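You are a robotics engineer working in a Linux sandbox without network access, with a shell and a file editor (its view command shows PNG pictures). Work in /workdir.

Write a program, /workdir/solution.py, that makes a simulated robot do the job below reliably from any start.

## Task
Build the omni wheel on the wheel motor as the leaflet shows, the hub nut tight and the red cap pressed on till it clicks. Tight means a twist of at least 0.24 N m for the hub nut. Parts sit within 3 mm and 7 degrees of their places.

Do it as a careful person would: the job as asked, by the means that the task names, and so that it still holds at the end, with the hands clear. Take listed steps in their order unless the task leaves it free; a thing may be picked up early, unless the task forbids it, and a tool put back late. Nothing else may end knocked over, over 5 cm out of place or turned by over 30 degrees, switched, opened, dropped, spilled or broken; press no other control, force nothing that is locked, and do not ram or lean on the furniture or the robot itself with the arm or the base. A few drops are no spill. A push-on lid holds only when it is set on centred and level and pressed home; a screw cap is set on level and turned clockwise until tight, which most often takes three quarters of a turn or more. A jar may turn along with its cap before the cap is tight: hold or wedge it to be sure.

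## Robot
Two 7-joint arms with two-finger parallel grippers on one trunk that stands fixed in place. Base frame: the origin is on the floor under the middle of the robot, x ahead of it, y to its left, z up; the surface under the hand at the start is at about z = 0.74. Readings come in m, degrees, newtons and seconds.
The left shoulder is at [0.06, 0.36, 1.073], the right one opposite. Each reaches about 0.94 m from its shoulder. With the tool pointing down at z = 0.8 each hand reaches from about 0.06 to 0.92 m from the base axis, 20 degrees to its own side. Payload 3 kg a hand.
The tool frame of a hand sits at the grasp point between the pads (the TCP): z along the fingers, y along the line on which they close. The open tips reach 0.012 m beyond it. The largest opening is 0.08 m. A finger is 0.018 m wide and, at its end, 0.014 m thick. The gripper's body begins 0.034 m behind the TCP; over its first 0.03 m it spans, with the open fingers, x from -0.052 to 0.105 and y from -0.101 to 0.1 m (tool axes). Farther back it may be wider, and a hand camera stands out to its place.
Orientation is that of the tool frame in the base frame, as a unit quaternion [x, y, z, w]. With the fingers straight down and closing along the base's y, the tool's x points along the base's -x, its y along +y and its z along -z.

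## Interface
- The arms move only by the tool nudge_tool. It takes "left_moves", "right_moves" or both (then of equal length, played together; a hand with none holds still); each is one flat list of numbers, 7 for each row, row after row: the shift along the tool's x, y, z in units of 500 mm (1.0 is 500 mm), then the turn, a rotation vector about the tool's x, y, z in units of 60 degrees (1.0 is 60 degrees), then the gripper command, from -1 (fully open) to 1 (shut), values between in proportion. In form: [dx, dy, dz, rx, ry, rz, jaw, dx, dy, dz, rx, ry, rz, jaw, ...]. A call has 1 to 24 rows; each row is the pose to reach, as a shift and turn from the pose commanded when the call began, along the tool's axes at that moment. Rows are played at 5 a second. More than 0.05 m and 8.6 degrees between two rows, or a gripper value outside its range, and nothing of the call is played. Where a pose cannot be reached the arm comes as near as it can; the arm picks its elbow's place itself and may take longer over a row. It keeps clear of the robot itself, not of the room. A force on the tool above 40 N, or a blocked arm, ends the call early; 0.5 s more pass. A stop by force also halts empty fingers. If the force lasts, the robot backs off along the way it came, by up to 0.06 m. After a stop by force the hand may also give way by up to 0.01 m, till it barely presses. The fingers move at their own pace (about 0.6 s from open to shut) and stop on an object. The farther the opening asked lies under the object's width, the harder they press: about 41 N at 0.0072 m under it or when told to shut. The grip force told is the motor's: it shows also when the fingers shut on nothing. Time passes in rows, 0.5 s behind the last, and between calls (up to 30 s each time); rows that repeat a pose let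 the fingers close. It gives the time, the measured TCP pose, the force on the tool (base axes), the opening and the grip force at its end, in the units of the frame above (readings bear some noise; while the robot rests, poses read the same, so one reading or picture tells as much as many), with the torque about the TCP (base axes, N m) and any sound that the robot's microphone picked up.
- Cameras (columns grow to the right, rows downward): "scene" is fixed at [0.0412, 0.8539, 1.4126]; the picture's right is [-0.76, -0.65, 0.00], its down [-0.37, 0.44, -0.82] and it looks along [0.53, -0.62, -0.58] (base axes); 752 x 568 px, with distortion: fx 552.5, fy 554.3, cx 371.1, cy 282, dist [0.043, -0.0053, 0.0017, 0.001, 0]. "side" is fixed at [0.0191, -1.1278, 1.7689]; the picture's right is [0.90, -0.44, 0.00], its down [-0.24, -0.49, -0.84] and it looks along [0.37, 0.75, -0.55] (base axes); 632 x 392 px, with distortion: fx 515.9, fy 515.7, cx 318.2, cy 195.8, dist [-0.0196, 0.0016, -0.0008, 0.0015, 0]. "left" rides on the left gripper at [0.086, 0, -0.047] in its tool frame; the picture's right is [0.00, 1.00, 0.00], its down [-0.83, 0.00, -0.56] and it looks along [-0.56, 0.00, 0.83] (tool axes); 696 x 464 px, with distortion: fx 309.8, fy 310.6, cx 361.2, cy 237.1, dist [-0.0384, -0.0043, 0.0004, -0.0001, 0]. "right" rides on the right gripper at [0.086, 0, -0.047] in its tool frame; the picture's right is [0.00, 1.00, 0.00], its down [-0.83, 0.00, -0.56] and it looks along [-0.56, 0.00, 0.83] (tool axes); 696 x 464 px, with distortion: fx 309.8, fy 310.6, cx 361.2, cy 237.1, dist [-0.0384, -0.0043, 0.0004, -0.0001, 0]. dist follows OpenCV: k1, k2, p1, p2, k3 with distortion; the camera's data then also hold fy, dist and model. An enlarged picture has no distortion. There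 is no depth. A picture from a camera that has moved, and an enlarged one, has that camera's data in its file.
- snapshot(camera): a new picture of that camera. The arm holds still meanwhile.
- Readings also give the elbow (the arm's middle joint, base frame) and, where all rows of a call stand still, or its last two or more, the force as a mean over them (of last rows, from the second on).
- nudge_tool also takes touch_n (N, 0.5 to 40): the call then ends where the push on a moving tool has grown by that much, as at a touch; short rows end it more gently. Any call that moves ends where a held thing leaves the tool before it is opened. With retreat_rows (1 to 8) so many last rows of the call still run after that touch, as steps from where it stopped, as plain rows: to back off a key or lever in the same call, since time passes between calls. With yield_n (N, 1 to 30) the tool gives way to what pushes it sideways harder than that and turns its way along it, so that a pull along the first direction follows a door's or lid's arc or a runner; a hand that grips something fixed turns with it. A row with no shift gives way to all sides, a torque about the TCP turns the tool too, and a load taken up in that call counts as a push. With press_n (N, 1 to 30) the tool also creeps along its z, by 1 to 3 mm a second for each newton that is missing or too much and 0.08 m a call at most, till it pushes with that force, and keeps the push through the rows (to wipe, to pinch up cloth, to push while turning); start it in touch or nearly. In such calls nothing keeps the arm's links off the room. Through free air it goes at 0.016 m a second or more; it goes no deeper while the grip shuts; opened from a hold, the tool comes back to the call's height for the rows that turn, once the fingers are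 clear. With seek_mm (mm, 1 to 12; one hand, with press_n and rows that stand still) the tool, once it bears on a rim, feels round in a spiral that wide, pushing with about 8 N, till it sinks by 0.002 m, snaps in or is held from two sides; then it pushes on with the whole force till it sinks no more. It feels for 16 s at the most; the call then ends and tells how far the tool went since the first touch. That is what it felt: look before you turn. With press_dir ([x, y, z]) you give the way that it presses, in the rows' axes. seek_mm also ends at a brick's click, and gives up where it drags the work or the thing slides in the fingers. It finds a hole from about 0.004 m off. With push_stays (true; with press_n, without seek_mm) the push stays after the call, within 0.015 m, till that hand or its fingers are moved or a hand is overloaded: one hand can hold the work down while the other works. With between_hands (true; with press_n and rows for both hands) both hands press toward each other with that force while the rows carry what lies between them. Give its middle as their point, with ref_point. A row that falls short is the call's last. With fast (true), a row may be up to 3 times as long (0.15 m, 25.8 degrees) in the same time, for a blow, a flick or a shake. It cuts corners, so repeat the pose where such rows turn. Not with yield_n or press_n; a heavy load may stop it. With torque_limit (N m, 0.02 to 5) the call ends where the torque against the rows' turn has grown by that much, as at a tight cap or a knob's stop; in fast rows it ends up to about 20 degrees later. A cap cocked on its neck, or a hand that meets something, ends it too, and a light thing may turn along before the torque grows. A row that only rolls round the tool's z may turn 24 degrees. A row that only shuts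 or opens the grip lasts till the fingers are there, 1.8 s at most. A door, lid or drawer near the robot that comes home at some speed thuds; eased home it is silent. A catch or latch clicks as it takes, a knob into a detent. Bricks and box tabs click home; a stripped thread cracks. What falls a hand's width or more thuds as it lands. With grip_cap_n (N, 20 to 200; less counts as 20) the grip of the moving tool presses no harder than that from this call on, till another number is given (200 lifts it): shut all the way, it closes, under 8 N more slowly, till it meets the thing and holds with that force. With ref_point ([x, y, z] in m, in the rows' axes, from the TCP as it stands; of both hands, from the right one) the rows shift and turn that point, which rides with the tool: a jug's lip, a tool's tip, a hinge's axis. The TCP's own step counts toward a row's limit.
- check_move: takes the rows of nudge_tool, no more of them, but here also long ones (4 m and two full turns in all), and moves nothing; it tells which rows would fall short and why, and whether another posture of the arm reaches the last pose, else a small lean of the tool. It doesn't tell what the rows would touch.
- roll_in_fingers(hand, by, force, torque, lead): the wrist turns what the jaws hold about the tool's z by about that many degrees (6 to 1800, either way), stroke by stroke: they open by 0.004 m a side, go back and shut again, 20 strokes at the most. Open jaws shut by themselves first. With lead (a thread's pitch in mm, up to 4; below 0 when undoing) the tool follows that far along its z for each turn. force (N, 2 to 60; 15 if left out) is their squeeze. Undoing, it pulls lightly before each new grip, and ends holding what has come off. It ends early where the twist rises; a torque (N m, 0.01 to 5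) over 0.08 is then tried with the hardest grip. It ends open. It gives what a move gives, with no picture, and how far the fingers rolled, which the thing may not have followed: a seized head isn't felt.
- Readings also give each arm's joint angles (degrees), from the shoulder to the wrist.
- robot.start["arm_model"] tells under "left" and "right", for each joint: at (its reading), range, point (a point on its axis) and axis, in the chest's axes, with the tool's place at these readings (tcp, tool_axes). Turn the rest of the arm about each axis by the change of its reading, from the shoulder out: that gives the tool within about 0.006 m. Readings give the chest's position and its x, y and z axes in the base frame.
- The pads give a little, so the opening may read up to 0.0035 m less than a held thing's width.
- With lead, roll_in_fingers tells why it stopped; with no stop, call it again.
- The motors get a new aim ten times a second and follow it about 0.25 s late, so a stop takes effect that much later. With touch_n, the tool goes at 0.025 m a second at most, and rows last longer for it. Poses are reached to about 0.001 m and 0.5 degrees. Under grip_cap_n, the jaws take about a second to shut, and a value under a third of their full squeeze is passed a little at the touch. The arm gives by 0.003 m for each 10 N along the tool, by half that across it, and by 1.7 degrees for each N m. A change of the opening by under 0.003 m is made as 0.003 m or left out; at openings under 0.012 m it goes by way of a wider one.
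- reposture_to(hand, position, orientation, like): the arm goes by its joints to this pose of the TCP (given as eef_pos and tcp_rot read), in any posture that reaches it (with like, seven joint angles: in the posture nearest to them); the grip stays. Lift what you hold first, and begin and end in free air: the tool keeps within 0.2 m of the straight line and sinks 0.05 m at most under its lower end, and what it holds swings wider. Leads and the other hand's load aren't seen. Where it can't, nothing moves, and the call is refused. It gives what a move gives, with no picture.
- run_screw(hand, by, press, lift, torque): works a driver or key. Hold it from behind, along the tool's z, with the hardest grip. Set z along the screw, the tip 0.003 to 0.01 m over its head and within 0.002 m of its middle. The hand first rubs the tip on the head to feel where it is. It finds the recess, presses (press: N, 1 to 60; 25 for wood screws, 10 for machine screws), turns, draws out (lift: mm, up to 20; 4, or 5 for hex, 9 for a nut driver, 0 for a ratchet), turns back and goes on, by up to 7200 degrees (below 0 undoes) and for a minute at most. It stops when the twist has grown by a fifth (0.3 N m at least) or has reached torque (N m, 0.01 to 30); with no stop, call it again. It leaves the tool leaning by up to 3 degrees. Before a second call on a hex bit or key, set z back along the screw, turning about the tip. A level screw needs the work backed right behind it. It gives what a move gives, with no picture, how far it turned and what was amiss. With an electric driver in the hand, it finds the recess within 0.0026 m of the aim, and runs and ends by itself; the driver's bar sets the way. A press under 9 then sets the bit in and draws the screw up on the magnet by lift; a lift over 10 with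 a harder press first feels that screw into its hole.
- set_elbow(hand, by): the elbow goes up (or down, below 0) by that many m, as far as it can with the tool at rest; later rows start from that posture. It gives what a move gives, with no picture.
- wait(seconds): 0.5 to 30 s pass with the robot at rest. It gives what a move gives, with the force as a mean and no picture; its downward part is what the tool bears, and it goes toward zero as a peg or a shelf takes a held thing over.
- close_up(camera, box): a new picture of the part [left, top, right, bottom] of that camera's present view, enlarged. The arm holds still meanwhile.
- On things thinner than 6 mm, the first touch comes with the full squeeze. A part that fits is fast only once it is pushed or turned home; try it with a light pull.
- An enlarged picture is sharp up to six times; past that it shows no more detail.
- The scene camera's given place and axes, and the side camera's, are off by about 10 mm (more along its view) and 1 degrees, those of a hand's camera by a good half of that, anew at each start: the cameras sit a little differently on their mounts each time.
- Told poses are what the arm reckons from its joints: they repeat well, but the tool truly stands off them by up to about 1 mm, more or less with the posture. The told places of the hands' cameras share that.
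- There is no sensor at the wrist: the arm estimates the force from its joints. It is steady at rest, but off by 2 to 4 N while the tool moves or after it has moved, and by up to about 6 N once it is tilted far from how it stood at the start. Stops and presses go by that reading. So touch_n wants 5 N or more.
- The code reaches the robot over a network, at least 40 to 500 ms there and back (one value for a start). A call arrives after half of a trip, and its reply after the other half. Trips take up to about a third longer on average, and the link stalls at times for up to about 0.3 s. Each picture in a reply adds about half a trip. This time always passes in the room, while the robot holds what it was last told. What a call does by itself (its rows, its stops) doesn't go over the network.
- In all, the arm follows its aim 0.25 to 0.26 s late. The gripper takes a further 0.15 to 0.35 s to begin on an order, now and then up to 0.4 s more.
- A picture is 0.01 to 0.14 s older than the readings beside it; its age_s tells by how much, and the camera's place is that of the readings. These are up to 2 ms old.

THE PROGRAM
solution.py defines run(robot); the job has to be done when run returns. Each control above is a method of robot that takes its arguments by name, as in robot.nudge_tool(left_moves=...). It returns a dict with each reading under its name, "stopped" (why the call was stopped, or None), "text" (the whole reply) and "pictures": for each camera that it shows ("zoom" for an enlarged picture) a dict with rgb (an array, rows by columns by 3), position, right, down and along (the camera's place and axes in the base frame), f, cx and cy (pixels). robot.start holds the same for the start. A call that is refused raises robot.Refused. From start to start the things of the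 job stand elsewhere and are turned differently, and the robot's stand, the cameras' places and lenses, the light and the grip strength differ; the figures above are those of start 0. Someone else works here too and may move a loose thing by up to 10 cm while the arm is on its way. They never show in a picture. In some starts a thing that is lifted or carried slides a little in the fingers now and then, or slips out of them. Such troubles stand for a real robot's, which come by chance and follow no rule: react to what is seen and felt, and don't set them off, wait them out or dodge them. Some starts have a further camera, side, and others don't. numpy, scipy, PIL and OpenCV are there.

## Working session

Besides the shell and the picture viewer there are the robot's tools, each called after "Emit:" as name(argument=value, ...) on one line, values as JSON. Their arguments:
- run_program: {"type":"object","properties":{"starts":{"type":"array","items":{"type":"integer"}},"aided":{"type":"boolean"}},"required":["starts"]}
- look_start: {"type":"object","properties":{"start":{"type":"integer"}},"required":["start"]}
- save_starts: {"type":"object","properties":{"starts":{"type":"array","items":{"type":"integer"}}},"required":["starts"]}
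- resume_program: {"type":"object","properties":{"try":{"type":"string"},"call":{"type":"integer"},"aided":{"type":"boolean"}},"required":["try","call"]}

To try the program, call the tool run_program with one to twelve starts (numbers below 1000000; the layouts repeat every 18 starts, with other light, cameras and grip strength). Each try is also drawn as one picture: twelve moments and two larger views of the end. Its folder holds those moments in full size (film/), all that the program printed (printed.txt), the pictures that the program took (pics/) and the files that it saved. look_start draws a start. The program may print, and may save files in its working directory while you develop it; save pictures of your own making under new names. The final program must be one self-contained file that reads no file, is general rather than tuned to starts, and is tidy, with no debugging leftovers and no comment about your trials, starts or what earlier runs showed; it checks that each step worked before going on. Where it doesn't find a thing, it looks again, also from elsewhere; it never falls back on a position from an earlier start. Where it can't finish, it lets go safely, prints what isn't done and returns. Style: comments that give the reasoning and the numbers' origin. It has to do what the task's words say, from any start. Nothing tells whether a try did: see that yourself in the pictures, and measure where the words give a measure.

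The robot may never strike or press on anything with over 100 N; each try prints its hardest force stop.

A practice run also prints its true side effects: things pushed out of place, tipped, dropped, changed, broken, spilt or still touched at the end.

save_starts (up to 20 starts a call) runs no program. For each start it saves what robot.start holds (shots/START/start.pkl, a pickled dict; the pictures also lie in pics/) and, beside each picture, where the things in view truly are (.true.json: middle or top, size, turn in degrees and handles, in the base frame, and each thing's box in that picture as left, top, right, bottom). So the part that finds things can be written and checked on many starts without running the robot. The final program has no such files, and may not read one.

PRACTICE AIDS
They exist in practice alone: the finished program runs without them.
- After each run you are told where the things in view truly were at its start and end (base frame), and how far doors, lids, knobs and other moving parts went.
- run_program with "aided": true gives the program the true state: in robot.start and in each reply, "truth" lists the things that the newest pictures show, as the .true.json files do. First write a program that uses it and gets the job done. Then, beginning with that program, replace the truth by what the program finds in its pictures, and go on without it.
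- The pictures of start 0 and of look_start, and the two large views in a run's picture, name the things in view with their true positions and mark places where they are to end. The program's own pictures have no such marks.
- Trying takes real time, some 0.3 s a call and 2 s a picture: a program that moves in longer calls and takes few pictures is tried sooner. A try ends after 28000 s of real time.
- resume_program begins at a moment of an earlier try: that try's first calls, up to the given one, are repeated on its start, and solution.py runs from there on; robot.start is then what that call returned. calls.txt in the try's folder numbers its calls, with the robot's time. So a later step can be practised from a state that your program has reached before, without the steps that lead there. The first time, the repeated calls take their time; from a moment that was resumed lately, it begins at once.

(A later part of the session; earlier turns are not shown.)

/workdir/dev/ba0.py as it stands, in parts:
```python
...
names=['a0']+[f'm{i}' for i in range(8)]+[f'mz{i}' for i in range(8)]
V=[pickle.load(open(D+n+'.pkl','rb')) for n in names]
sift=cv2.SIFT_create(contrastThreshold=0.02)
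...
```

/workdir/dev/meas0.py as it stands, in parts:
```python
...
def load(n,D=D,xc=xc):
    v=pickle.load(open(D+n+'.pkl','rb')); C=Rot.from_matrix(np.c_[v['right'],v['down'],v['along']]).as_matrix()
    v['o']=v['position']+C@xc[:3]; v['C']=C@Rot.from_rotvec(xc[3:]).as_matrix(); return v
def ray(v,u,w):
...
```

View /workdir/dev/s.png

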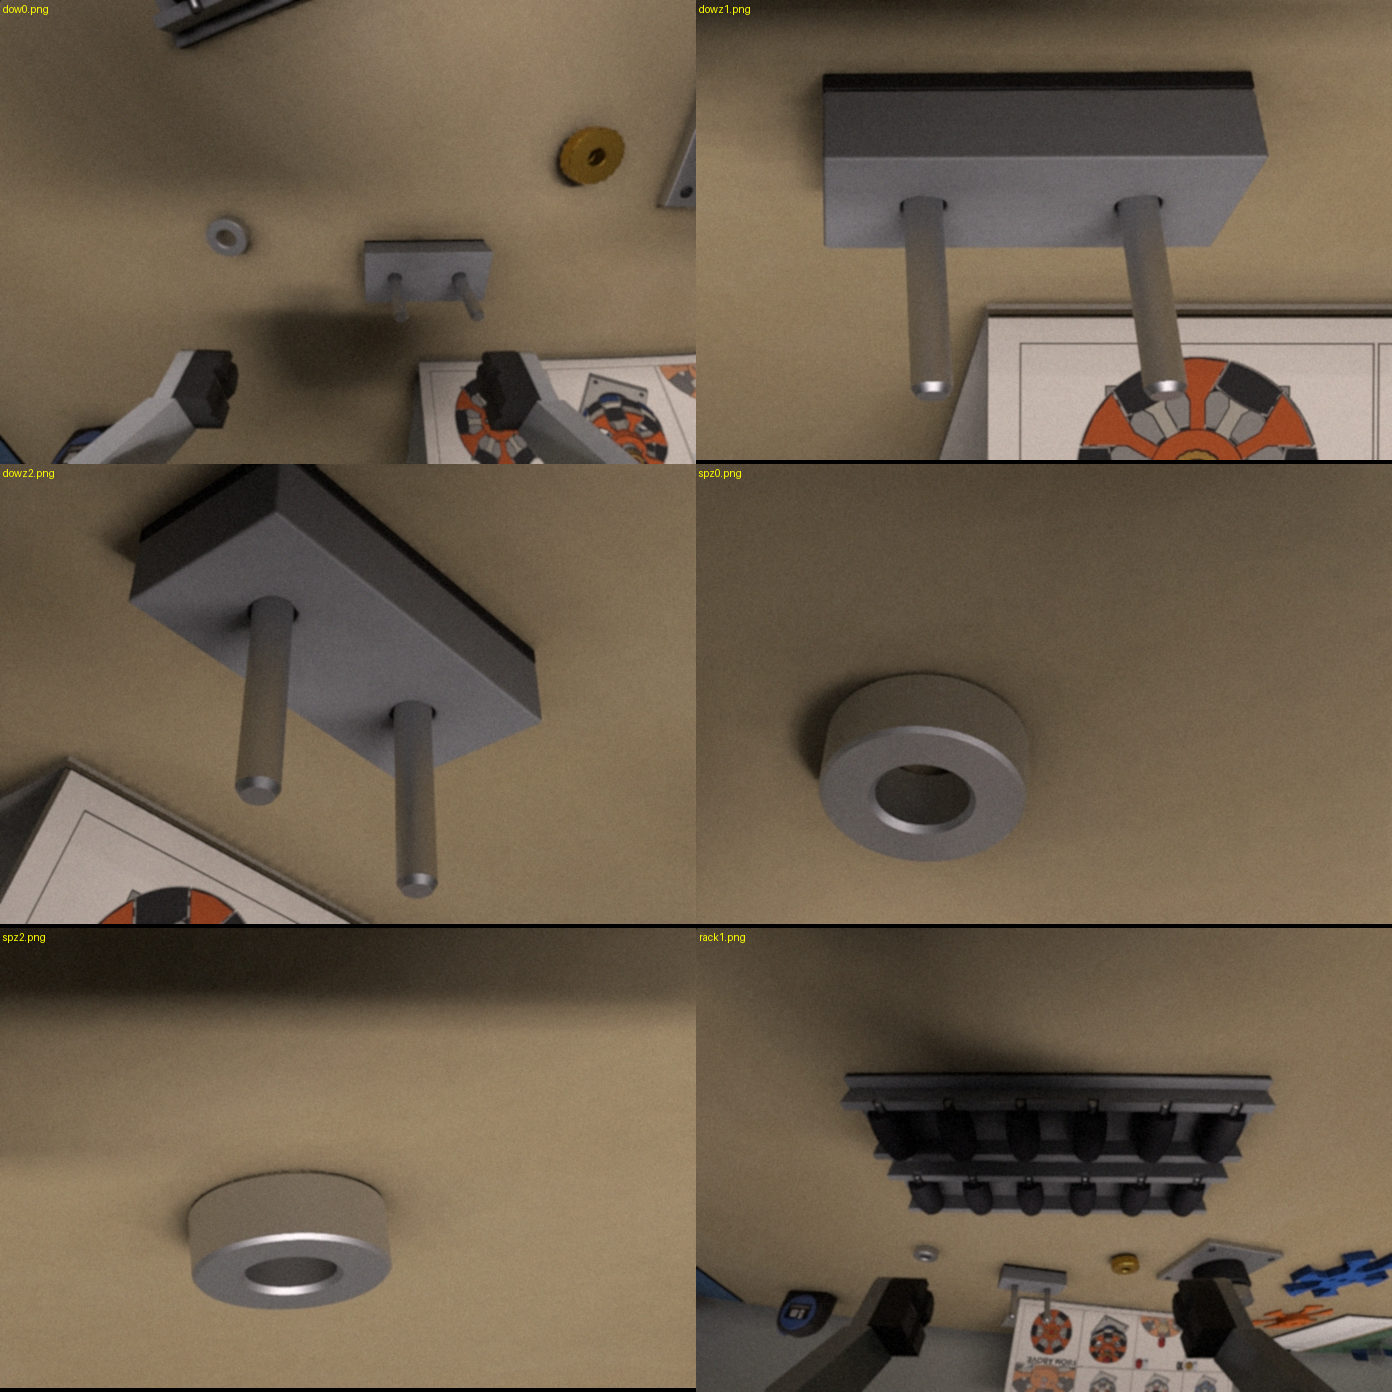

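```bash
cd /workdir; mkdir -p src; cat > src/a_base.py <<'E'
import cv2
import numpy as np
from scipy.spatial.transform import Rotation

MM = 0.001
UP = np.array([0.0, 0.0, 1.0])


# --------------------------------------------------------------------------
# Poses: 4 x 4 matrices, lengths in metres, angles in degrees
# --------------------------------------------------------------------------

def pose(axes=None, at=(0, 0, 0)):
    T = np.eye(4)
    if axes is not None:
        T[:3, :3] = axes
    T[:3, 3] = at
    return T


def shift(x=0.0, y=0.0, z=0.0):
    return pose(at=(x, y, z))


def turn(axis, degrees):
    c, s = np.cos(np.radians(degrees)), np.sin(np.radians(degrees))
    i, j = {"x": (1, 2), "y": (2, 0), "z": (0, 1)}[axis]
    T = np.eye(4)
    T[i, i], T[i, j], T[j, i], T[j, j] = c, -s, s, c
    return T


def inv(T):
    return pose(T[:3, :3].T, -T[:3, :3].T @ T[:3, 3])


def carry(T, points):
    return np.asarray(points) @ T[:3, :3].T + T[:3, 3]


def raised(T, height):
    return shift(z=height) @ T


def unit(v):
    return v / np.maximum(np.linalg.norm(v, axis=-1, keepdims=True), 1e-12)


def nudged(T, step):
    """T after a shift and a turn (rotation vector, radians) about its origin, in the outer axes."""
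    return pose(Rotation.from_rotvec(step[3:]).as_matrix() @ T[:3, :3], T[:3, 3] + step[:3])


def step_between(A, B):
    """The step for which nudged(A, step) is B."""
    return np.r_[B[:3, 3] - A[:3, 3], Rotation.from_matrix(B[:3, :3] @ A[:3, :3].T).as_rotvec()]


def apart(A, B):
    """Distance and angle between two poses."""
    step = step_between(A, B)
    return np.linalg.norm(step[:3]), np.degrees(np.linalg.norm(step[3:]))


def heading(v):
    return np.degrees(np.arctan2(v[1], v[0]))


def angle_between(a, b):
    return np.degrees(np.arccos(np.clip(unit(a) @ unit(b), -1, 1)))


def wrapped(degrees):
    return (degrees + 180) % 360 - 180
E
cat > src/b_shape.py <<'E'


# --------------------------------------------------------------------------
# Shapes: the edges that a thing shows and the convex solids that hide them
# --------------------------------------------------------------------------

class Shape:
    """Built in millimetres, kept in metres. `spacing` is the gap between edge samples."""

    def __init__(self, spacing=2.0):
        self.spacing = spacing
        self.points = np.zeros((0, 3))
        self.tangents = np.zeros((0, 3))
        self.cones = []   # (frame, heights, radii, slope): their outline depends on the eye
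        self.solids = []  # rows (normal, offset); inside where normal . p < offset in every row

    def _edge(self, points, tangents, frame):
        frame = np.eye(4) if frame is None else frame
        self.points = np.r_[self.points, carry(frame, points * MM)]
        self.tangents = np.r_[self.tangents, unit(tangents) @ frame[:3, :3].T]

    def _fractions(self, length, least=2):
        n = max(least, int(length / self.spacing + 0.37))
        return (np.arange(n) + 0.5) / n

    def line(self, a, b, frame=None):
        a, b = np.array(a, float), np.array(b, float)
        t = self._fractions(np.linalg.norm(b - a))[:, None]
        self._edge(a + t * (b - a), np.tile(b - a, (len(t), 1)), frame)
        return self

    def ring(self, radius, z, x=0.0, y=0.0, frame=None):
        a = 2 * np.pi * self._fractions(2 * np.pi * radius, 16)
        self._edge(np.c_[x + radius * np.cos(a), y + radius * np.sin(a), np.full(len(a), z)],
                   np.c_[-np.sin(a), np.cos(a), np.zeros(len(a))], frame)
        return self

    def solid(self, corners, z0, z1, frame=None):
        """A prism over an anticlockwise convex polygon, without edges."""
        frame = np.eye(4) if frame is None else frame
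        corners = np.array(corners, float) * MM
        along = unit(np.roll(corners, -1, 0) - corners)
        normals = np.r_[np.c_[along[:, 1], -along[:, 0], np.zeros(len(along))], [UP, -UP]]
        offsets = np.r_[(normals[:-2, :2] * corners).sum(1), z1 * MM, -z0 * MM]
        normals = normals @ frame[:3, :3].T
        self.solids.append(np.c_[normals, offsets + normals @ frame[:3, 3]])
        return self

    def outline(self, corners, heights, frame=None):
        """An open polygon's edges at each of the heights."""
        for z in heights:
            for a, b in zip(corners, corners[1:]):
                self.line((*a, z), (*b, z), frame)
        return self

    def box(self, x0, x1, y0, y1, z0, z1, edges_at=(), frame=None):
        corners = [(x0, y0), (x1, y0), (x1, y1), (x0, y1)]
        return self.solid(corners, z0, z1, frame).outline(corners + corners[:1], edges_at, frame)

    def lathe(self, profile, frame=None):
        """A round body from (radius, z) pairs with rising z."""
        a = np.arange(16) * np.pi / 8
        for (r0, z0), (r1, z1) in zip(profile, profile[1:]):
            t = self._fractions(z1 - z0)
            self.cones.append((np.eye(4) if frame is None else frame, (z0 + t * (z1 - z0)) * MM,
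                               (r0 + t * (r1 - r0)) * MM, (r1 - r0) / (z1 - z0)))
            self.solid(min(r0, r1) * np.c_[np.cos(a), np.sin(a)], z0, z1, frame)
        return self

    def add(self, other, frame, edges=True):
        if edges:
            self._edge(other.points / MM, other.tangents, frame)
            self.cones += [(frame @ own, *rest) for own, *rest in other.cones]
        for planes in other.solids:
            normals = planes[:, :3] @ frame[:3, :3].T
            self.solids.append(np.c_[normals, planes[:, 3] + normals @ frame[:3, 3]])
        return self

    def edges_from(self, eye):
        """Sharp edges and the outlines of round bodies, for an eye in the shape's own frame."""
        points, tangents = [self.points], [self.tangents]
        for frame, z, r, slope in self.cones:
            e = carry(inv(frame), eye)
            graze = (r[0] + slope * (e[2] - z[0])) / max(np.hypot(e[0], e[1]), 1e-9)
            if abs(graze) < 0.95:
                for a in np.arctan2(e[1], e[0]) + np.arccos(graze) * np.array([1, -1]):
                    along = frame[:3, :3] @ unit(np.array([slope * np.cos(a), slope * np.sin(a), 1]))
                    points.append(carry(frame, np.c_[r * np.cos(a), r * np.sin(a), z]))
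                    tangents.append(np.tile(along, (len(z), 1)))
        return np.concatenate(points), np.concatenate(tangents)

    def hides(self, points, eye):
        """Which points lie behind a solid. Solids shrink by 0.1 mm so as not to hide their own edges."""
        hidden = np.zeros(len(points), bool)
        for planes in self.solids:
            out_point = points @ planes[:, :3].T - planes[:, 3] + 0.1 * MM
            out_eye = planes[:, :3] @ eye - planes[:, 3] + 0.1 * MM
            rows = np.flatnonzero(~hidden & ~((out_point > 0) & (out_eye > 0)).any(1))
            out_point = out_point[rows]
            crossing = out_point / (out_point - out_eye + 1e-15)
            enter = np.where(out_point > 0, crossing, 0).max(1)
            leave = np.where(out_eye > 0, crossing, 1).min(1)
            hidden[rows] = enter < leave
        return hidden

    def distance(self, points):
        """A lower bound of each point's distance from the solids, negative inside."""
        least = np.full(len(points), np.inf)
        for planes in self.solids:
            least = np.minimum(least, (points @ planes[:, :3].T - planes[:, 3]).max(1))
        return least
E
cat > src/d_fit.py <<'E'


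# --------------------------------------------------------------------------
# Fitting shapes to pictures
# --------------------------------------------------------------------------

class View:
    """An undistorted picture with its camera's pose (x right, y down, z along)."""

    def __init__(self, picture, mount_error=None):
        self.f, self.centre = picture["f"], np.array([picture["cx"], picture["cy"]])
        self.rgb = np.ascontiguousarray(picture["rgb"])
        self.size = np.array(self.rgb.shape[1::-1])
        if picture.get("dist") is not None:
            ideal = np.array([[self.f, 0, self.centre[0]], [0, self.f, self.centre[1]], [0, 0, 1]])
            lens = ideal.copy()
            lens[1, 1] = picture.get("fy", self.f)
            maps = cv2.initUndistortRectifyMap(lens, np.array(picture["dist"], float), None, ideal,
                                               tuple(self.size.tolist()), cv2.CV_32FC1)
            self.rgb = cv2.remap(self.rgb, *maps, cv2.INTER_CUBIC, borderMode=cv2.BORDER_REPLICATE)
        axes = Rotation.from_matrix(np.c_[picture["right"], picture["down"], picture["along"]])
        self.told = pose(axes.as_matrix(), picture["position"])
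        self.camera = self.told if mount_error is None else self.told @ mount_error
        self.blinds = []  # (shape, pose) of what is known to stand in the way
        self._slopes = None

    @property
    def eye(self):
        return self.camera[:3, 3]

    def project(self, points):
        local = (np.asarray(points) - self.eye) @ self.camera[:3, :3]
        depth = np.maximum(local[..., 2], 1e-3)
        return self.f * local[..., :2] / depth[..., None] + self.centre, depth

    def inside(self, pixels, margin=4):
        return ((pixels > margin) & (pixels < self.size - 1 - margin)).all(-1)

    def sees(self, points, blinds=()):
        seen = self.inside(self.project(points)[0])
        for shape, T in [*self.blinds, *blinds]:
            back = inv(T)
            seen[seen] = ~shape.hides(carry(back, points[seen]), carry(back, self.eye))
        return seen

    def slopes(self):
        """Gradients (x, y) of brightness and two hues, in units of the picture's own grain.

        The logarithm makes an edge in a shadow count like one in full light."""
        if self._slopes is None:
            log = np.log(cv2.GaussianBlur(self.rgb.astype(np.float32), (0, 0), 1.0) + 25)
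            mixed = log @ np.float32([[0.33, 0.5, -0.25], [0.34, 0, 0.5], [0.33, -0.5, -0.25]])
            gx, gy = (cv2.Sobel(mixed, cv2.CV_32F, *d, scale=0.125) for d in ((1, 0), (0, 1)))
            grain = 1.5 * np.median(np.abs(gx[::3, ::3]), axis=(0, 1)) + 0.0012
            self._slopes = gx / grain, gy / grain
        return self._slopes


def sample(image, pixels):
    """Bilinear look-up of a two-dimensional array of pixel positions."""
    return cv2.remap(image, np.asarray(pixels, np.float32), None, cv2.INTER_LINEAR)


def visible_edges(shape, T, view, blinds=()):
    """The shape's edge samples that the view can see: points, pixels, normals, pixels a metre."""
    points, tangents = shape.edges_from(carry(inv(T), view.eye))
    points, tangents = carry(T, points), tangents @ T[:3, :3].T
    seen = view.sees(points, [*blinds, (shape, T)])
    points, tangents = points[seen], tangents[seen]
    pixels, depth = view.project(points)
    along = unit(view.project(points + 1e-4 * tangents)[0] - pixels)
    return points, pixels, np.c_[-along[:, 1], along[:, 0]], view.f / depth


def match_edges(view, pixels, normals, reach):
    """For each sample the offset of the best picture edge along its normal, and a weight 0..1."""
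    span = int(min(2 * reach.max(), 60)) + 2
    offsets = np.arange(-span, span + 1.0)
    along = np.c_[normals[:, 1], -normals[:, 0]]
    line = pixels[:, None] + offsets[:, None] * normals[:, None]
    gx, gy = (sum(sample(g, line + side * along[:, None]) for side in (-2, 0, 2)) / 3
              for g in view.slopes())
    nx, ny = normals[:, 0, None, None], normals[:, 1, None, None]
    across = np.linalg.norm(gx * nx + gy * ny, axis=2)
    skew = np.linalg.norm(gy * nx - gx * ny, axis=2)[:, 1:-1]
    before, here, after = across[:, :-2], across[:, 1:-1], across[:, 2:]
    # An edge is a peak of 2.5 grains or more that runs the model's way within about 27 degrees.
    peak = (here >= before) & (here > after) & (here > 2.5) & (here > 2 * skew)
    merit = peak * np.sqrt(here) * np.exp(-0.5 * (offsets[1:-1] / reach[:, None]) ** 2)
    best = np.arange(len(pixels)), merit.argmax(1)
    before, here, after = before[best], here[best], after[best]
    fine = 0.5 * (after - before) / np.maximum(2 * here - before - after, 1e-6)
    return (offsets[1:-1][best[1]] + np.clip(fine, -0.5, 0.5),
            (merit[best] > 0.1) * np.minimum(here / 8, 1))


def edge_equations(shape, T, view, blinds, reach):
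    """One round of matching: points, d(offset)/d(point), offsets (px), weights, pixels a metre."""
    points, pixels, normals, scale = visible_edges(shape, T, view, blinds)
    if not len(points):
        return points, points, scale, scale, scale
    offset, weight = match_edges(view, pixels, normals, np.maximum(reach * scale, 1.2))
    lean = ((pixels - view.centre) * normals).sum(1) / view.f
    return points, (np.c_[normals, -lean] * scale[:, None]) @ view.camera[:3, :3].T, offset, weight, scale


def robust_solve(rows, offset, weight, width, so_far):
    """The step that explains the offsets, outliers beyond `width` fading out (Cauchy).

    The unknowns are scaled so that `so_far` plus the step is expected within one.
    Neighbouring samples share their errors, so each counts a quarter."""
    step = np.zeros(rows.shape[1])
    for _ in range(6):
        w = 0.25 * weight / (width ** 2 + (offset - rows @ step) ** 2)
        step = np.linalg.solve((rows.T * w) @ rows + np.eye(len(step)), (rows.T * w) @ offset - so_far)
    return step


def leeway(shifts, turns, axes=None):
    """How far a pose may be off: mm along and degrees about the given axes."""
    spread = np.diag(np.r_[np.multiply(shifts, MM), np.radians(turns)])
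    return spread if axes is None else np.kron(np.eye(2), axes[:3, :3]) @ spread


def edge_support(shape, T, views, blinds=(), within=0.35 * MM):
    """The share of the shape's visible edges that the pictures bear out."""
    hits = []
    for view in views:
        _, _, offset, weight, scale = edge_equations(shape, T, view, blinds, within)
        hits.append((weight > 0) & (np.abs(offset) < np.maximum(within * scale, 1.0)))
    hits = np.concatenate(hits)
    return hits.sum() / max(len(hits), 20)


def fit(shape, T, views, spread, blinds=(), reach=2 * MM):
    """The pose near T whose edges lie on the pictures', and its edge support."""
    total = np.zeros(6)
    for size in np.geomspace(reach, 0.3 * MM, 6):
        points, pull, offset, weight, scale = map(np.concatenate, zip(
            *(edge_equations(shape, T, view, blinds, size) for view in views)))
        if len(points) < 8:
            return T, 0.0
        rows = np.c_[pull, np.cross(points - T[:3, 3], pull)] @ spread
        step = robust_solve(rows, offset, weight, np.maximum(0.5 * size * scale, 0.5), total)
        total += step
        T = nudged(T, spread @ step)
    return T, edge_support(shape, T, views, blinds)


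def edge_maps(view, blur):
    """For eight directions, how much of an edge lies within about `blur` pixels of each pixel."""
    gx, gy = view.slopes()
    xx, xy, yy = (gx * gx).sum(2), (gx * gy).sum(2), (gy * gy).sum(2)
    strength = np.clip((np.sqrt(xx + yy) - 3) / 8, 0, 1)
    direction = np.arctan2(2 * xy, xx - yy)
    maps = []
    for k in range(8):
        agree = np.clip((np.cos(direction - k * np.pi / 4) - 0.6) / 0.3, 0, 1)
        grown = cv2.dilate(np.float32(strength * agree), np.ones((2 * int(blur / 2) + 1,) * 2, np.uint8))
        maps.append(cv2.GaussianBlur(grown, (0, 0), max(blur / 2, 0.5)))
    return np.array(maps)


def sweep(shape, guesses, shifts, grid, view, blinds=(), keep=3):
    """The best few of all guesses moved by all shifts, by the edges near them. `grid`: their spacing."""
    maps = edge_maps(view, 0.7 * grid * view.f / view.project(guesses[0][:3, 3])[1].clip(0.04))
    ranked = []
    for T in guesses:
        points, _, normals, _ = visible_edges(shape, T, view, blinds)
        if len(points) < 8:
            continue
        thin = slice(None, None, len(points) // 250 + 1)
        kind = np.rint(np.arctan2(normals[thin, 1], normals[thin, 0]) * 8 / np.pi).astype(int) % 8
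        pixels = view.project(points[thin] + shifts[:, None])[0]
        u, v = np.moveaxis(np.rint(pixels).clip(0, view.size - 1).astype(int), 2, 0)
        merit = (maps[kind, v, u] * view.inside(pixels)).sum(1) / (len(kind) + 10)
        for _ in range(keep):
            best = merit.argmax()
            ranked.append((merit[best], shift(*shifts[best]) @ T))
            merit[np.linalg.norm(shifts - shifts[best], axis=1) < 2.5 * grid] = 0
    return [T for _, T in sorted(ranked, key=lambda item: -item[0])[:keep]]


def disc_of_shifts(radius, grid, axes=np.eye(3)[:2]):
    line = np.arange(-int(radius / grid), int(radius / grid) + 1) * grid
    flat = np.stack(np.meshgrid(line, line), -1).reshape(-1, 2)
    return flat[np.linalg.norm(flat, axis=1) <= radius + 1e-9] @ axes


def search(shape, guesses, shifts, grid, view, spread, blinds=(), keep=3):
    """Sweep, then fit the best few; the winner's pose and edge support."""
    fits = [fit(shape, T, [view], spread, blinds, grid)
            for T in sweep(shape, guesses, shifts, grid, view, blinds, keep)]
    return max(fits, key=lambda found: found[1], default=(guesses[0], 0.0))
E
cat > dev/common.py <<'E'
import sys,pickle,glob,os,time,json
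for f in sorted(glob.glob('/workdir/src/*.py')):
    exec(compile(open(f).read(),f,'exec'))
from PIL import Image
np.set_printoptions(suppress=True,linewidth=170,precision=4)
def draw(view,items,blinds=(),scale=1,col=((0,255,0),(255,255,0),(0,255,255),(255,0,255))):
    im=cv2.resize(view.rgb,None,fx=scale,fy=scale,interpolation=cv2.INTER_CUBIC)
    im=np.ascontiguousarray((255*(im/255.)**0.7).astype(np.uint8))
    for k,(sh,T) in enumerate(items):
        pts,px,n,sc=visible_edges(sh,T,view,list(blinds)+[it for j,it in enumerate(items) if j!=k])
        for p in (px+0.5)*scale-0.5: cv2.circle(im,tuple(np.rint(p*16).astype(int).tolist()),12,col[k%len(col)],-1,cv2.LINE_AA,4)
    return im
def save(ims,cols=2,out='/workdir/dev/s.png'):
    H=max(i.shape[0] for i in ims);W=max(i.shape[1] for i in ims)
    sh=np.zeros((H*((len(ims)+cols-1)//cols),W*cols,3),np.uint8)
    for k,i in enumerate(ims): sh[k//cols*H:k//cols*H+i.shape[0],k%cols*W:k%cols*W+i.shape[1]]=i
    Image.fromarray(sh).save(out)
def show(T): return '%s yaw %.1f tilt %.2f'%(np.round(T[:3,3]*1e3,1),heading(T[:3,0]),angle_between(T[:3,2],UP))
def param_fit(make,P,items,spread,free=None,sizes=(2,1.5,1,0.7,0.5,0.4,0.3,0.3),sig=2.0):
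    """items: list of [view,T,blinds]; common pose correction + per view correction."""
    names=free or list(P); P=dict(P); n=len(names); m=len(items)
    tot=np.zeros(n+6+6*m); pv=leeway([.5]*3,[.05]*3)
    for size in sizes:
        sh=make(P); alt=[make({**P,k:P[k]+1e-4}) for k in names]
        A=[];O=[];W=[];S=[]
        for i,(v,T,bl) in enumerate(items):
            eye=carry(inv(T),v.eye); p0=sh.edges_from(eye)[0]; seen=v.sees(carry(T,p0),[*bl,(sh,T)])
            pts,pull,off,w,sc=edge_equations(sh,T,v,bl,size*MM)
            r=np.zeros((len(pts),len(tot)))
            for k,a in enumerate(alt):
                r[:,k]=(((a.edges_from(eye)[0]-p0)[seen]@T[:3,:3].T)*pull).sum(1)/1e-4*sig
            J=np.c_[pull,np.cross(pts-T[:3,3],pull)]
            r[:,n:n+6]=J@spread; r[:,n+6+6*i:n+12+6*i]=J@pv
            A.append(r);O.append(off);W.append(w);S.append(sc)
        A,O,W,S=map(np.concatenate,(A,O,W,S))
        st=robust_solve(A,O,W,np.maximum(0.5*size*MM*S,0.5),tot); tot+=st
        for k,nm in enumerate(names): P[nm]+=st[k]*sig
        for i,it in enumerate(items): it[1]=nudged(it[1],spread@st[n:n+6]+pv@st[n+6+6*i:n+12+6*i])
    print({k:round(float(P[k]),2) for k in names})
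    sh=make(P)
    for v,T,bl in items: print('  ',show(T),'%.2f'%edge_support(sh,T,[v],bl))
    return P
def load(f,err=None):
    d=pickle.load(open(f,'rb')); v=View(d,err); v.d=d; return v
E
cat > dev/geo1.py <<'E'
exec(open('/workdir/dev/common.py').read())
EL=nudged(np.eye(4),np.r_[np.array([0.42,-2.88,-2.81])*1e-3,np.radians([0.32,-0.217,-0.275])])
D='runs/003_start0/'
def motor(P):
    s=Shape(2.5); h=P['half']
    s.box(-h,h,-h,h,0,P['base'],(0,P['base']))
    for x in (-1,1):
        for y in (-1,1): s.ring(P['sr'],P['sz'],x*P['sp'],y*P['sp'])
    s.lathe([(P['br'],P['base']),(P['br'],P['bz'])]).ring(P['br'],P['base'])
    s.lathe([(P['fr'],P['f0']),(P['fr'],P['f1'])]).ring(P['fr'],P['f1']).ring(P['fr'],P['f0'])
    for x in (-1,1): s.ring(P['hr'],P['f1'],x*P['hp'],0)
    s.lathe([(P['r1'],P['f1']),(P['r1'],P['z1'])]).ring(P['r1'],P['z1']).lathe([(P['r2'],P['z1']+1),(P['r2'],P['z2']-1)]).ring(P['r3'],P['z2'])
    return s
P=dict(half=55,base=8,sr=4,sz=8.2,sp=44,br=33,bz=35,fr=29,f0=38,f1=51,hr=4.6,hp=18.8,r1=6,z1=108,r2=5,z2=138,r3=4)
T=shift(.7156,.1894,.74)@turn('z',90)
items=[[load(D+f'mz{i}.pkl',EL),T,[]] for i in range(8)]
t=time.time(); P=param_fit(motor,P,items,leeway([3]*3,[.01,.01,2])); print(time.time()-t)
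ims=[draw(items[i][0],[(motor(P),items[i][1])]) for i in (2,7)]
MB=[(motor(P),T)]
def nut(P): return Shape(1.5).lathe([(P['r'],1),(P['r'],P['h']-1)]).ring(P['r'],P['z0']).ring(P['rt'],P['h']).ring(P['hole'],P['h'])
items=[[load(D+f'mz{i}.pkl',EL),shift(.7365,.0693,.74),MB] for i in range(8)]
P=param_fit(nut,dict(r=18,h=13,z0=1,rt=17.3,hole=5.6),items,leeway([3,3,.1],[0,0,0]))
ims.append(draw(items[6][0],[(nut(P),items[6][1])],scale=2)[0:460,0:696])
def cap(P): return Shape(1.5).lathe([(P['r'],0),(P['r'],P['h']-2)]).ring(P['r'],0.3).ring(P['rt'],P['h']-.6)
items=[[load(D+f'mz{i}.pkl',EL),shift(.7745,.2715,.74),MB] for i in range(8)]
P=param_fit(cap,dict(r=11,h=17,rt=10.3),items,leeway([3,3,.1],[0,0,0]))
ims.append(draw(items[7][0],[(cap(P),items[7][1])],scale=2)[0:460,696:])
save(ims)
E
python3 dev/geo1.py
```

```text
{'half': 54.76, 'base': 8.49, 'sr': 3.84, 'sz': 9.18, 'sp': 44.06, 'br': 31.52, 'bz': 35.0, 'fr': 27.93, 'f0': 38.53, 'f1': 52.18, 'hr': 4.08, 'hp': 19.01, 'r1': 5.9, 'z1': 107.86, 'r2': 4.74, 'z2': 138.47, 'r3': 3.72}
   [715.7 189.3 738.7] yaw 89.6 tilt 0.07 0.90
   [715.7 189.8 738.2] yaw 89.6 tilt 0.03 0.90
   [715.5 189.6 738.3] yaw 89.6 tilt 0.01 0.81
   [715.7 189.5 738.7] yaw 89.6 tilt 0.06 0.79
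   [715.3 189.4 738.9] yaw 89.6 tilt 0.05 0.87
   [715.6 189.2 738.7] yaw 89.6 tilt 0.03 0.87
   [714.6 189.  738.5] yaw 89.6 tilt 0.09 0.82
   [715.9 188.8 738.7] yaw 89.6 tilt 0.08 0.76
1.0256633758544922
{'r': 16.45, 'h': 13.21, 'z0': 0.38, 'rt': 16.64, 'hole': 5.04}
   [736.6  69.6 740. ] yaw -0.0 tilt 0.00 0.71
   [736.9  69.6 739.9] yaw 0.0 tilt 0.00 0.62
   [736.3  69.9 739.9] yaw 0.0 tilt 0.00 0.64
   [736.8  69.5 739.9] yaw 0.0 tilt 0.00 0.67
   [736.   69.1 740.2] yaw -0.0 tilt 0.00 0.64
   [736.5  69.5 740.1] yaw 0.0 tilt 0.00 0.63
   [736.2  69.  739.7] yaw 0.0 tilt 0.00 0.74
   [736.1  68.9 740.1] yaw 0.0 tilt 0.01 0.66
{'r': 10.31, 'h': 17.0, 'rt': 10.54}
   [774.9 271.2 740. ] yaw -0.0 tilt 0.00 0.80
   [774.8 271.4 740. ] yaw -0.0 tilt 0.00 0.91
   [774.8 271.1 739.8] yaw -0.0 tilt 0.00 0.81
   [774.8 271.6 740. ] yaw -0.0 tilt 0.00 0.87
   [774.6 271.5 739.9] yaw 0.0 tilt 0.00 0.89
   [775.  270.9 739.9] yaw 0.0 tilt 0.00 0.85
   [774.6 270.9 739.7] yaw -0.0 tilt 0.00 0.88
   [774.7 270.9 739.7] yaw -0.0 tilt 0.00 0.69
```

View /workdir/dev/s.png

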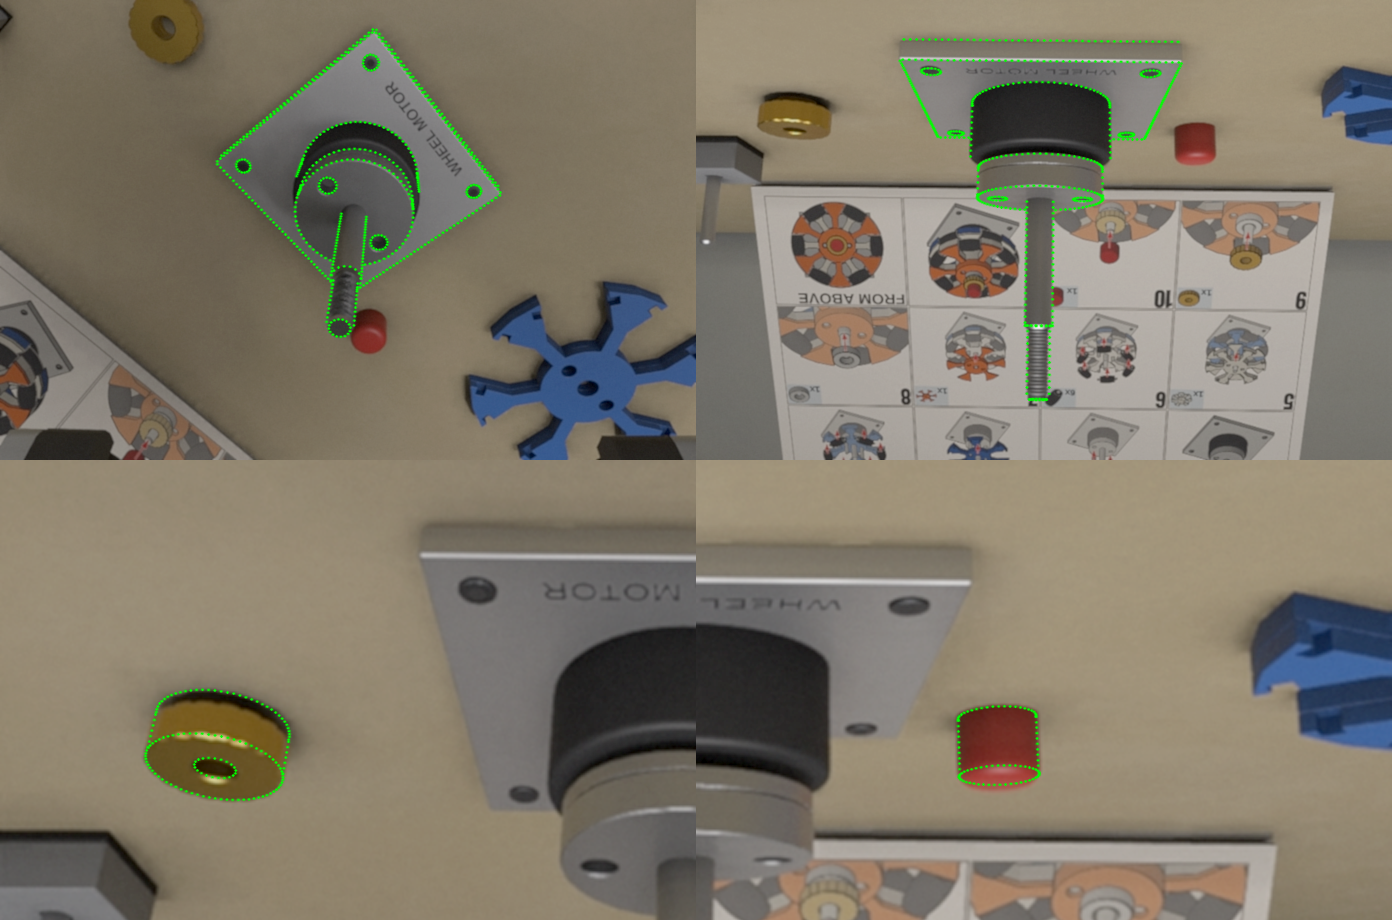

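```bash
cd /workdir; python3 - <<'E'
s=open('src/d_fit.py').read()
a=s.index('        The logarithm makes'); b=s.index('            grain = 1.5')
s=s[:a]+'''        Dividing by the light round about makes an edge in a shadow count like one in full light."""
        if self._slopes is None:
            fine = cv2.GaussianBlur(self.rgb.astype(np.float32), (0, 0), 1.0)
            light = cv2.GaussianBlur(fine, (0, 0), 10) + 25
            mix = np.float32([[0.33, 0.34, 0.33], [0.5, 0, -0.5], [-0.25, 0.5, -0.25]])
            gx, gy = (cv2.transform(cv2.Sobel(fine, cv2.CV_32F, *d, scale=0.125) / light, mix)
                      for d in ((1, 0), (0, 1)))
'''+s[b:]
open('src/d_fit.py','w').write(s)
s=open('dev/ba0.py').read()
s=s.replace("V=[pickle.load(open(D+n+'.pkl','rb')) for n in names]","V=[pickle.load(open(f,'rb')) for f in glob.glob(D+'rack*.pkl')+glob.glob('runs/004_start0/dow*.pkl')+glob.glob('runs/004_start0/sp*.pkl')+['runs/004_start0/f80.pkl']]+[pickle.load(open('shots/0/start.pkl','rb'))['pictures']['right']]")
open('dev/ba1.py','w').write(s)
E
python3 dev/ba1.py; python3 dev/geo1.py | grep '{'; cat > dev/geo2.py <<'E'
exec(open('/workdir/dev/common.py').read())
EL=nudged(np.eye(4),np.r_[np.array([0.42,-2.88,-2.81])*1e-3,np.radians([0.32,-0.217,-0.275])])
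D='runs/003_start0/'
def star(s,P,first,z0,z1,notch):
    c,sn=np.cos(np.pi/6),0.5
    def g(radial,side): return (radial*c+side*sn, radial*sn-side*c)
    neck=P['neck']; root=(np.sqrt(P['hub']**2-neck**2),neck); knee=g((neck+P['gap']*c)/sn,P['gap']); corner=g(P['cr'],P['gap'])
    tip=(P['tip'],0)
    low=[root,knee,corner,tip]
    top=[root,knee,g(P['n0'],P['gap']),g(P['n0'],P['nd']),g(P['n1'],P['nd']),g(P['n1'],P['gap']),corner,tip] if notch else low
    m=lambda l:[(x,-y) for x,y in l]
    for k in range(6):
        F=turn('z',first+60*k)
        for l in (top,m(top)): s.outline(l,[z1],F)
        for l in (low,m(low)): s.outline(l,[z0],F)
        s.box(25,50,-neck,neck,z0,z1,frame=F)
        s.solid(m([knee,corner])+[tip,corner,knee],z0,z1,F)
def plate(kind):
    def mk(P):
        s=Shape(2.0); h=P['h']
        s.lathe([(P['hub'],0),(P['hub'],h)]).ring(P['ch'],h).ring(P['hub'],h).ring(P['hub'],0)
        for x in (-1,1): s.ring(P['dh'],h,x*P['dp'])
        if kind=='blue': star(s,P,0,0,h,True)
        if kind=='white': star(s,P,30,P['u0'],h,True); star(s,P,0,0,P['thin'],False)
        if kind=='orange': star(s,P,30,0,P['thin'],False)
        return s
    return mk
ims=[]
for kind,X,yaw,h in [('blue',[0.691,0.386],96,12),('white',[0.584,0.601],-107,22),('orange',[0.882,0.511],-74,14)]:
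    P=dict(h=h,hub=29,ch=6.5,dh=4.6,dp=19,neck=4.6,gap=19.2,cr=68.9,tip=71.5,n0=59.2,n1=65.2,nd=24.9,u0=10,thin=3.5)
    items=[[load(D+f'{kind}{i}.pkl',EL),shift(*X,.74)@turn('z',yaw),[]] for i in range(3)]
    P=param_fit(plate(kind),P,items,leeway([3]*3,[.01,.01,2]),sig=1)
    ims.append(draw(items[2][0],[(plate(kind)(P),items[2][1])]))
ims.append(load(D+'m2.pkl').rgb)
save(ims)
E
python3 dev/geo2.py
```

```text
[ 8.5792e+01 -3.0000e-03 -4.6728e+01  9.0024e+01 -3.4234e+01  1.7000e-02] [0.533 0.67  0.181 0.07  0.055 0.073]
68 1151
[ 1.19856605 -1.95391576 -2.61608199] [ 0.21046116 -0.06808187 -0.27397803] 0.35447684610001406
[ 1.4620351  -2.54644866 -2.26747198] [ 0.13755905 -0.09917291 -0.29124143] 0.33764097988585523
[ 1.51814262 -2.75816865 -1.97122301] [ 0.12658756 -0.10393507 -0.29306289] 0.33501154299812835
{'half': 54.63, 'base': 8.7, 'sr': 4.01, 'sz': 9.29, 'sp': 44.06, 'br': 31.72, 'bz': 35.0, 'fr': 27.88, 'f0': 38.49, 'f1': 52.28, 'hr': 4.18, 'hp': 19.01, 'r1': 5.96, 'z1': 107.94, 'r2': 4.85, 'z2': 138.53, 'r3': 3.8}
{'r': 16.57, 'h': 13.38, 'z0': 0.09, 'rt': 16.76, 'hole': 5.18}
{'r': 10.49, 'h': 17.31, 'rt': 10.58}
{'h': 11.15, 'hub': 28.95, 'ch': 6.4, 'dh': 4.51, 'dp': 19.07, 'neck': 4.46, 'gap': 19.19, 'cr': 69.46, 'tip': 72.12, 'n0': 59.22, 'n1': 65.06, 'nd': 24.96, 'u0': 10.0, 'thin': 3.5}
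   [692.5 386.7 740.5] yaw 96.0 tilt 0.03 0.88
   [692.5 386.  740.3] yaw 96.0 tilt 0.13 0.88
   [692.7 386.4 740.8] yaw 96.0 tilt 0.14 0.88
{'h': 18.26, 'hub': 29.0, 'ch': 6.43, 'dh': 4.51, 'dp': 19.08, 'neck': 4.43, 'gap': 19.19, 'cr': 69.53, 'tip': 72.15, 'n0': 59.27, 'n1': 65.08, 'nd': 24.95, 'u0': 6.7, 'thin': 0.21}
   [585.1 601.2 743.3] yaw -107.2 tilt 0.03 0.90
   [585.3 600.9 743.4] yaw -107.3 tilt 0.12 0.88
   [585.3 601.1 743.4] yaw -107.2 tilt 0.14 0.91
{'h': 13.27, 'hub': 28.94, 'ch': 6.44, 'dh': 4.51, 'dp': 19.05, 'neck': 4.43, 'gap': 19.17, 'cr': 69.47, 'tip': 72.12, 'n0': 59.2, 'n1': 65.2, 'nd': 24.9, 'u0': 10.0, 'thin': 3.18}
   [883.1 510.9 740.6] yaw -74.5 tilt 0.07 0.87
   [883.2 509.9 740.8] yaw -74.5 tilt 0.15 0.91
   [883.1 510.8 740.9] yaw -74.4 tilt 0.13 0.89
```

View /workdir/dev/s.png

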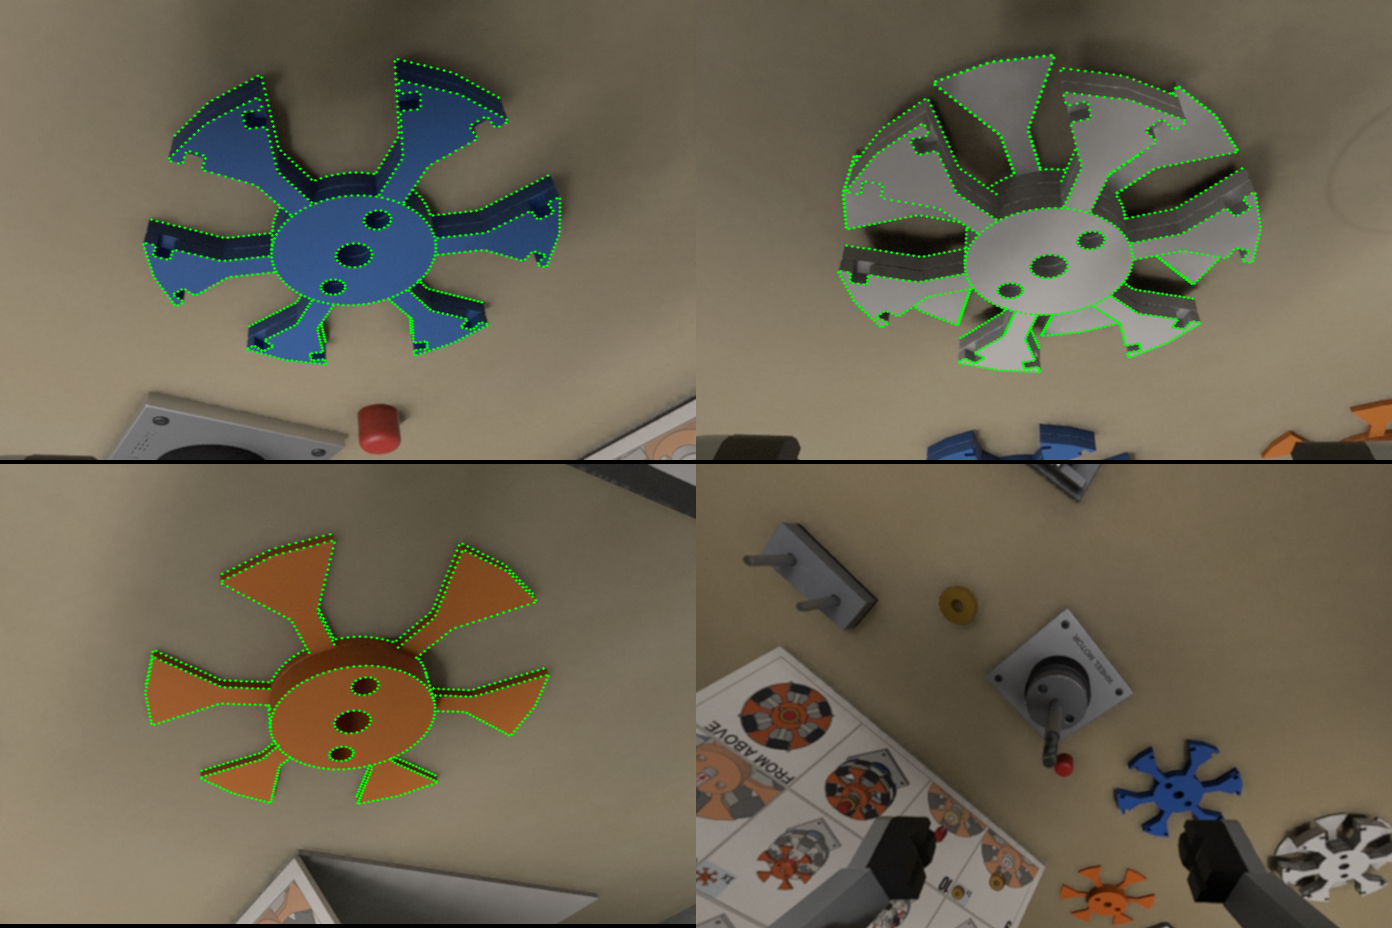

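```bash
cd /workdir; cat > dev/t.py <<'E'
exec(open('/workdir/dev/common.py').read())
D='runs/003_start0/'
save([draw(load(D+n+'.pkl'),[]) for n in ('rack0','rack3','rackz1','rackz2')])
E
python3 dev/t.py
```

```text
(no output)
```

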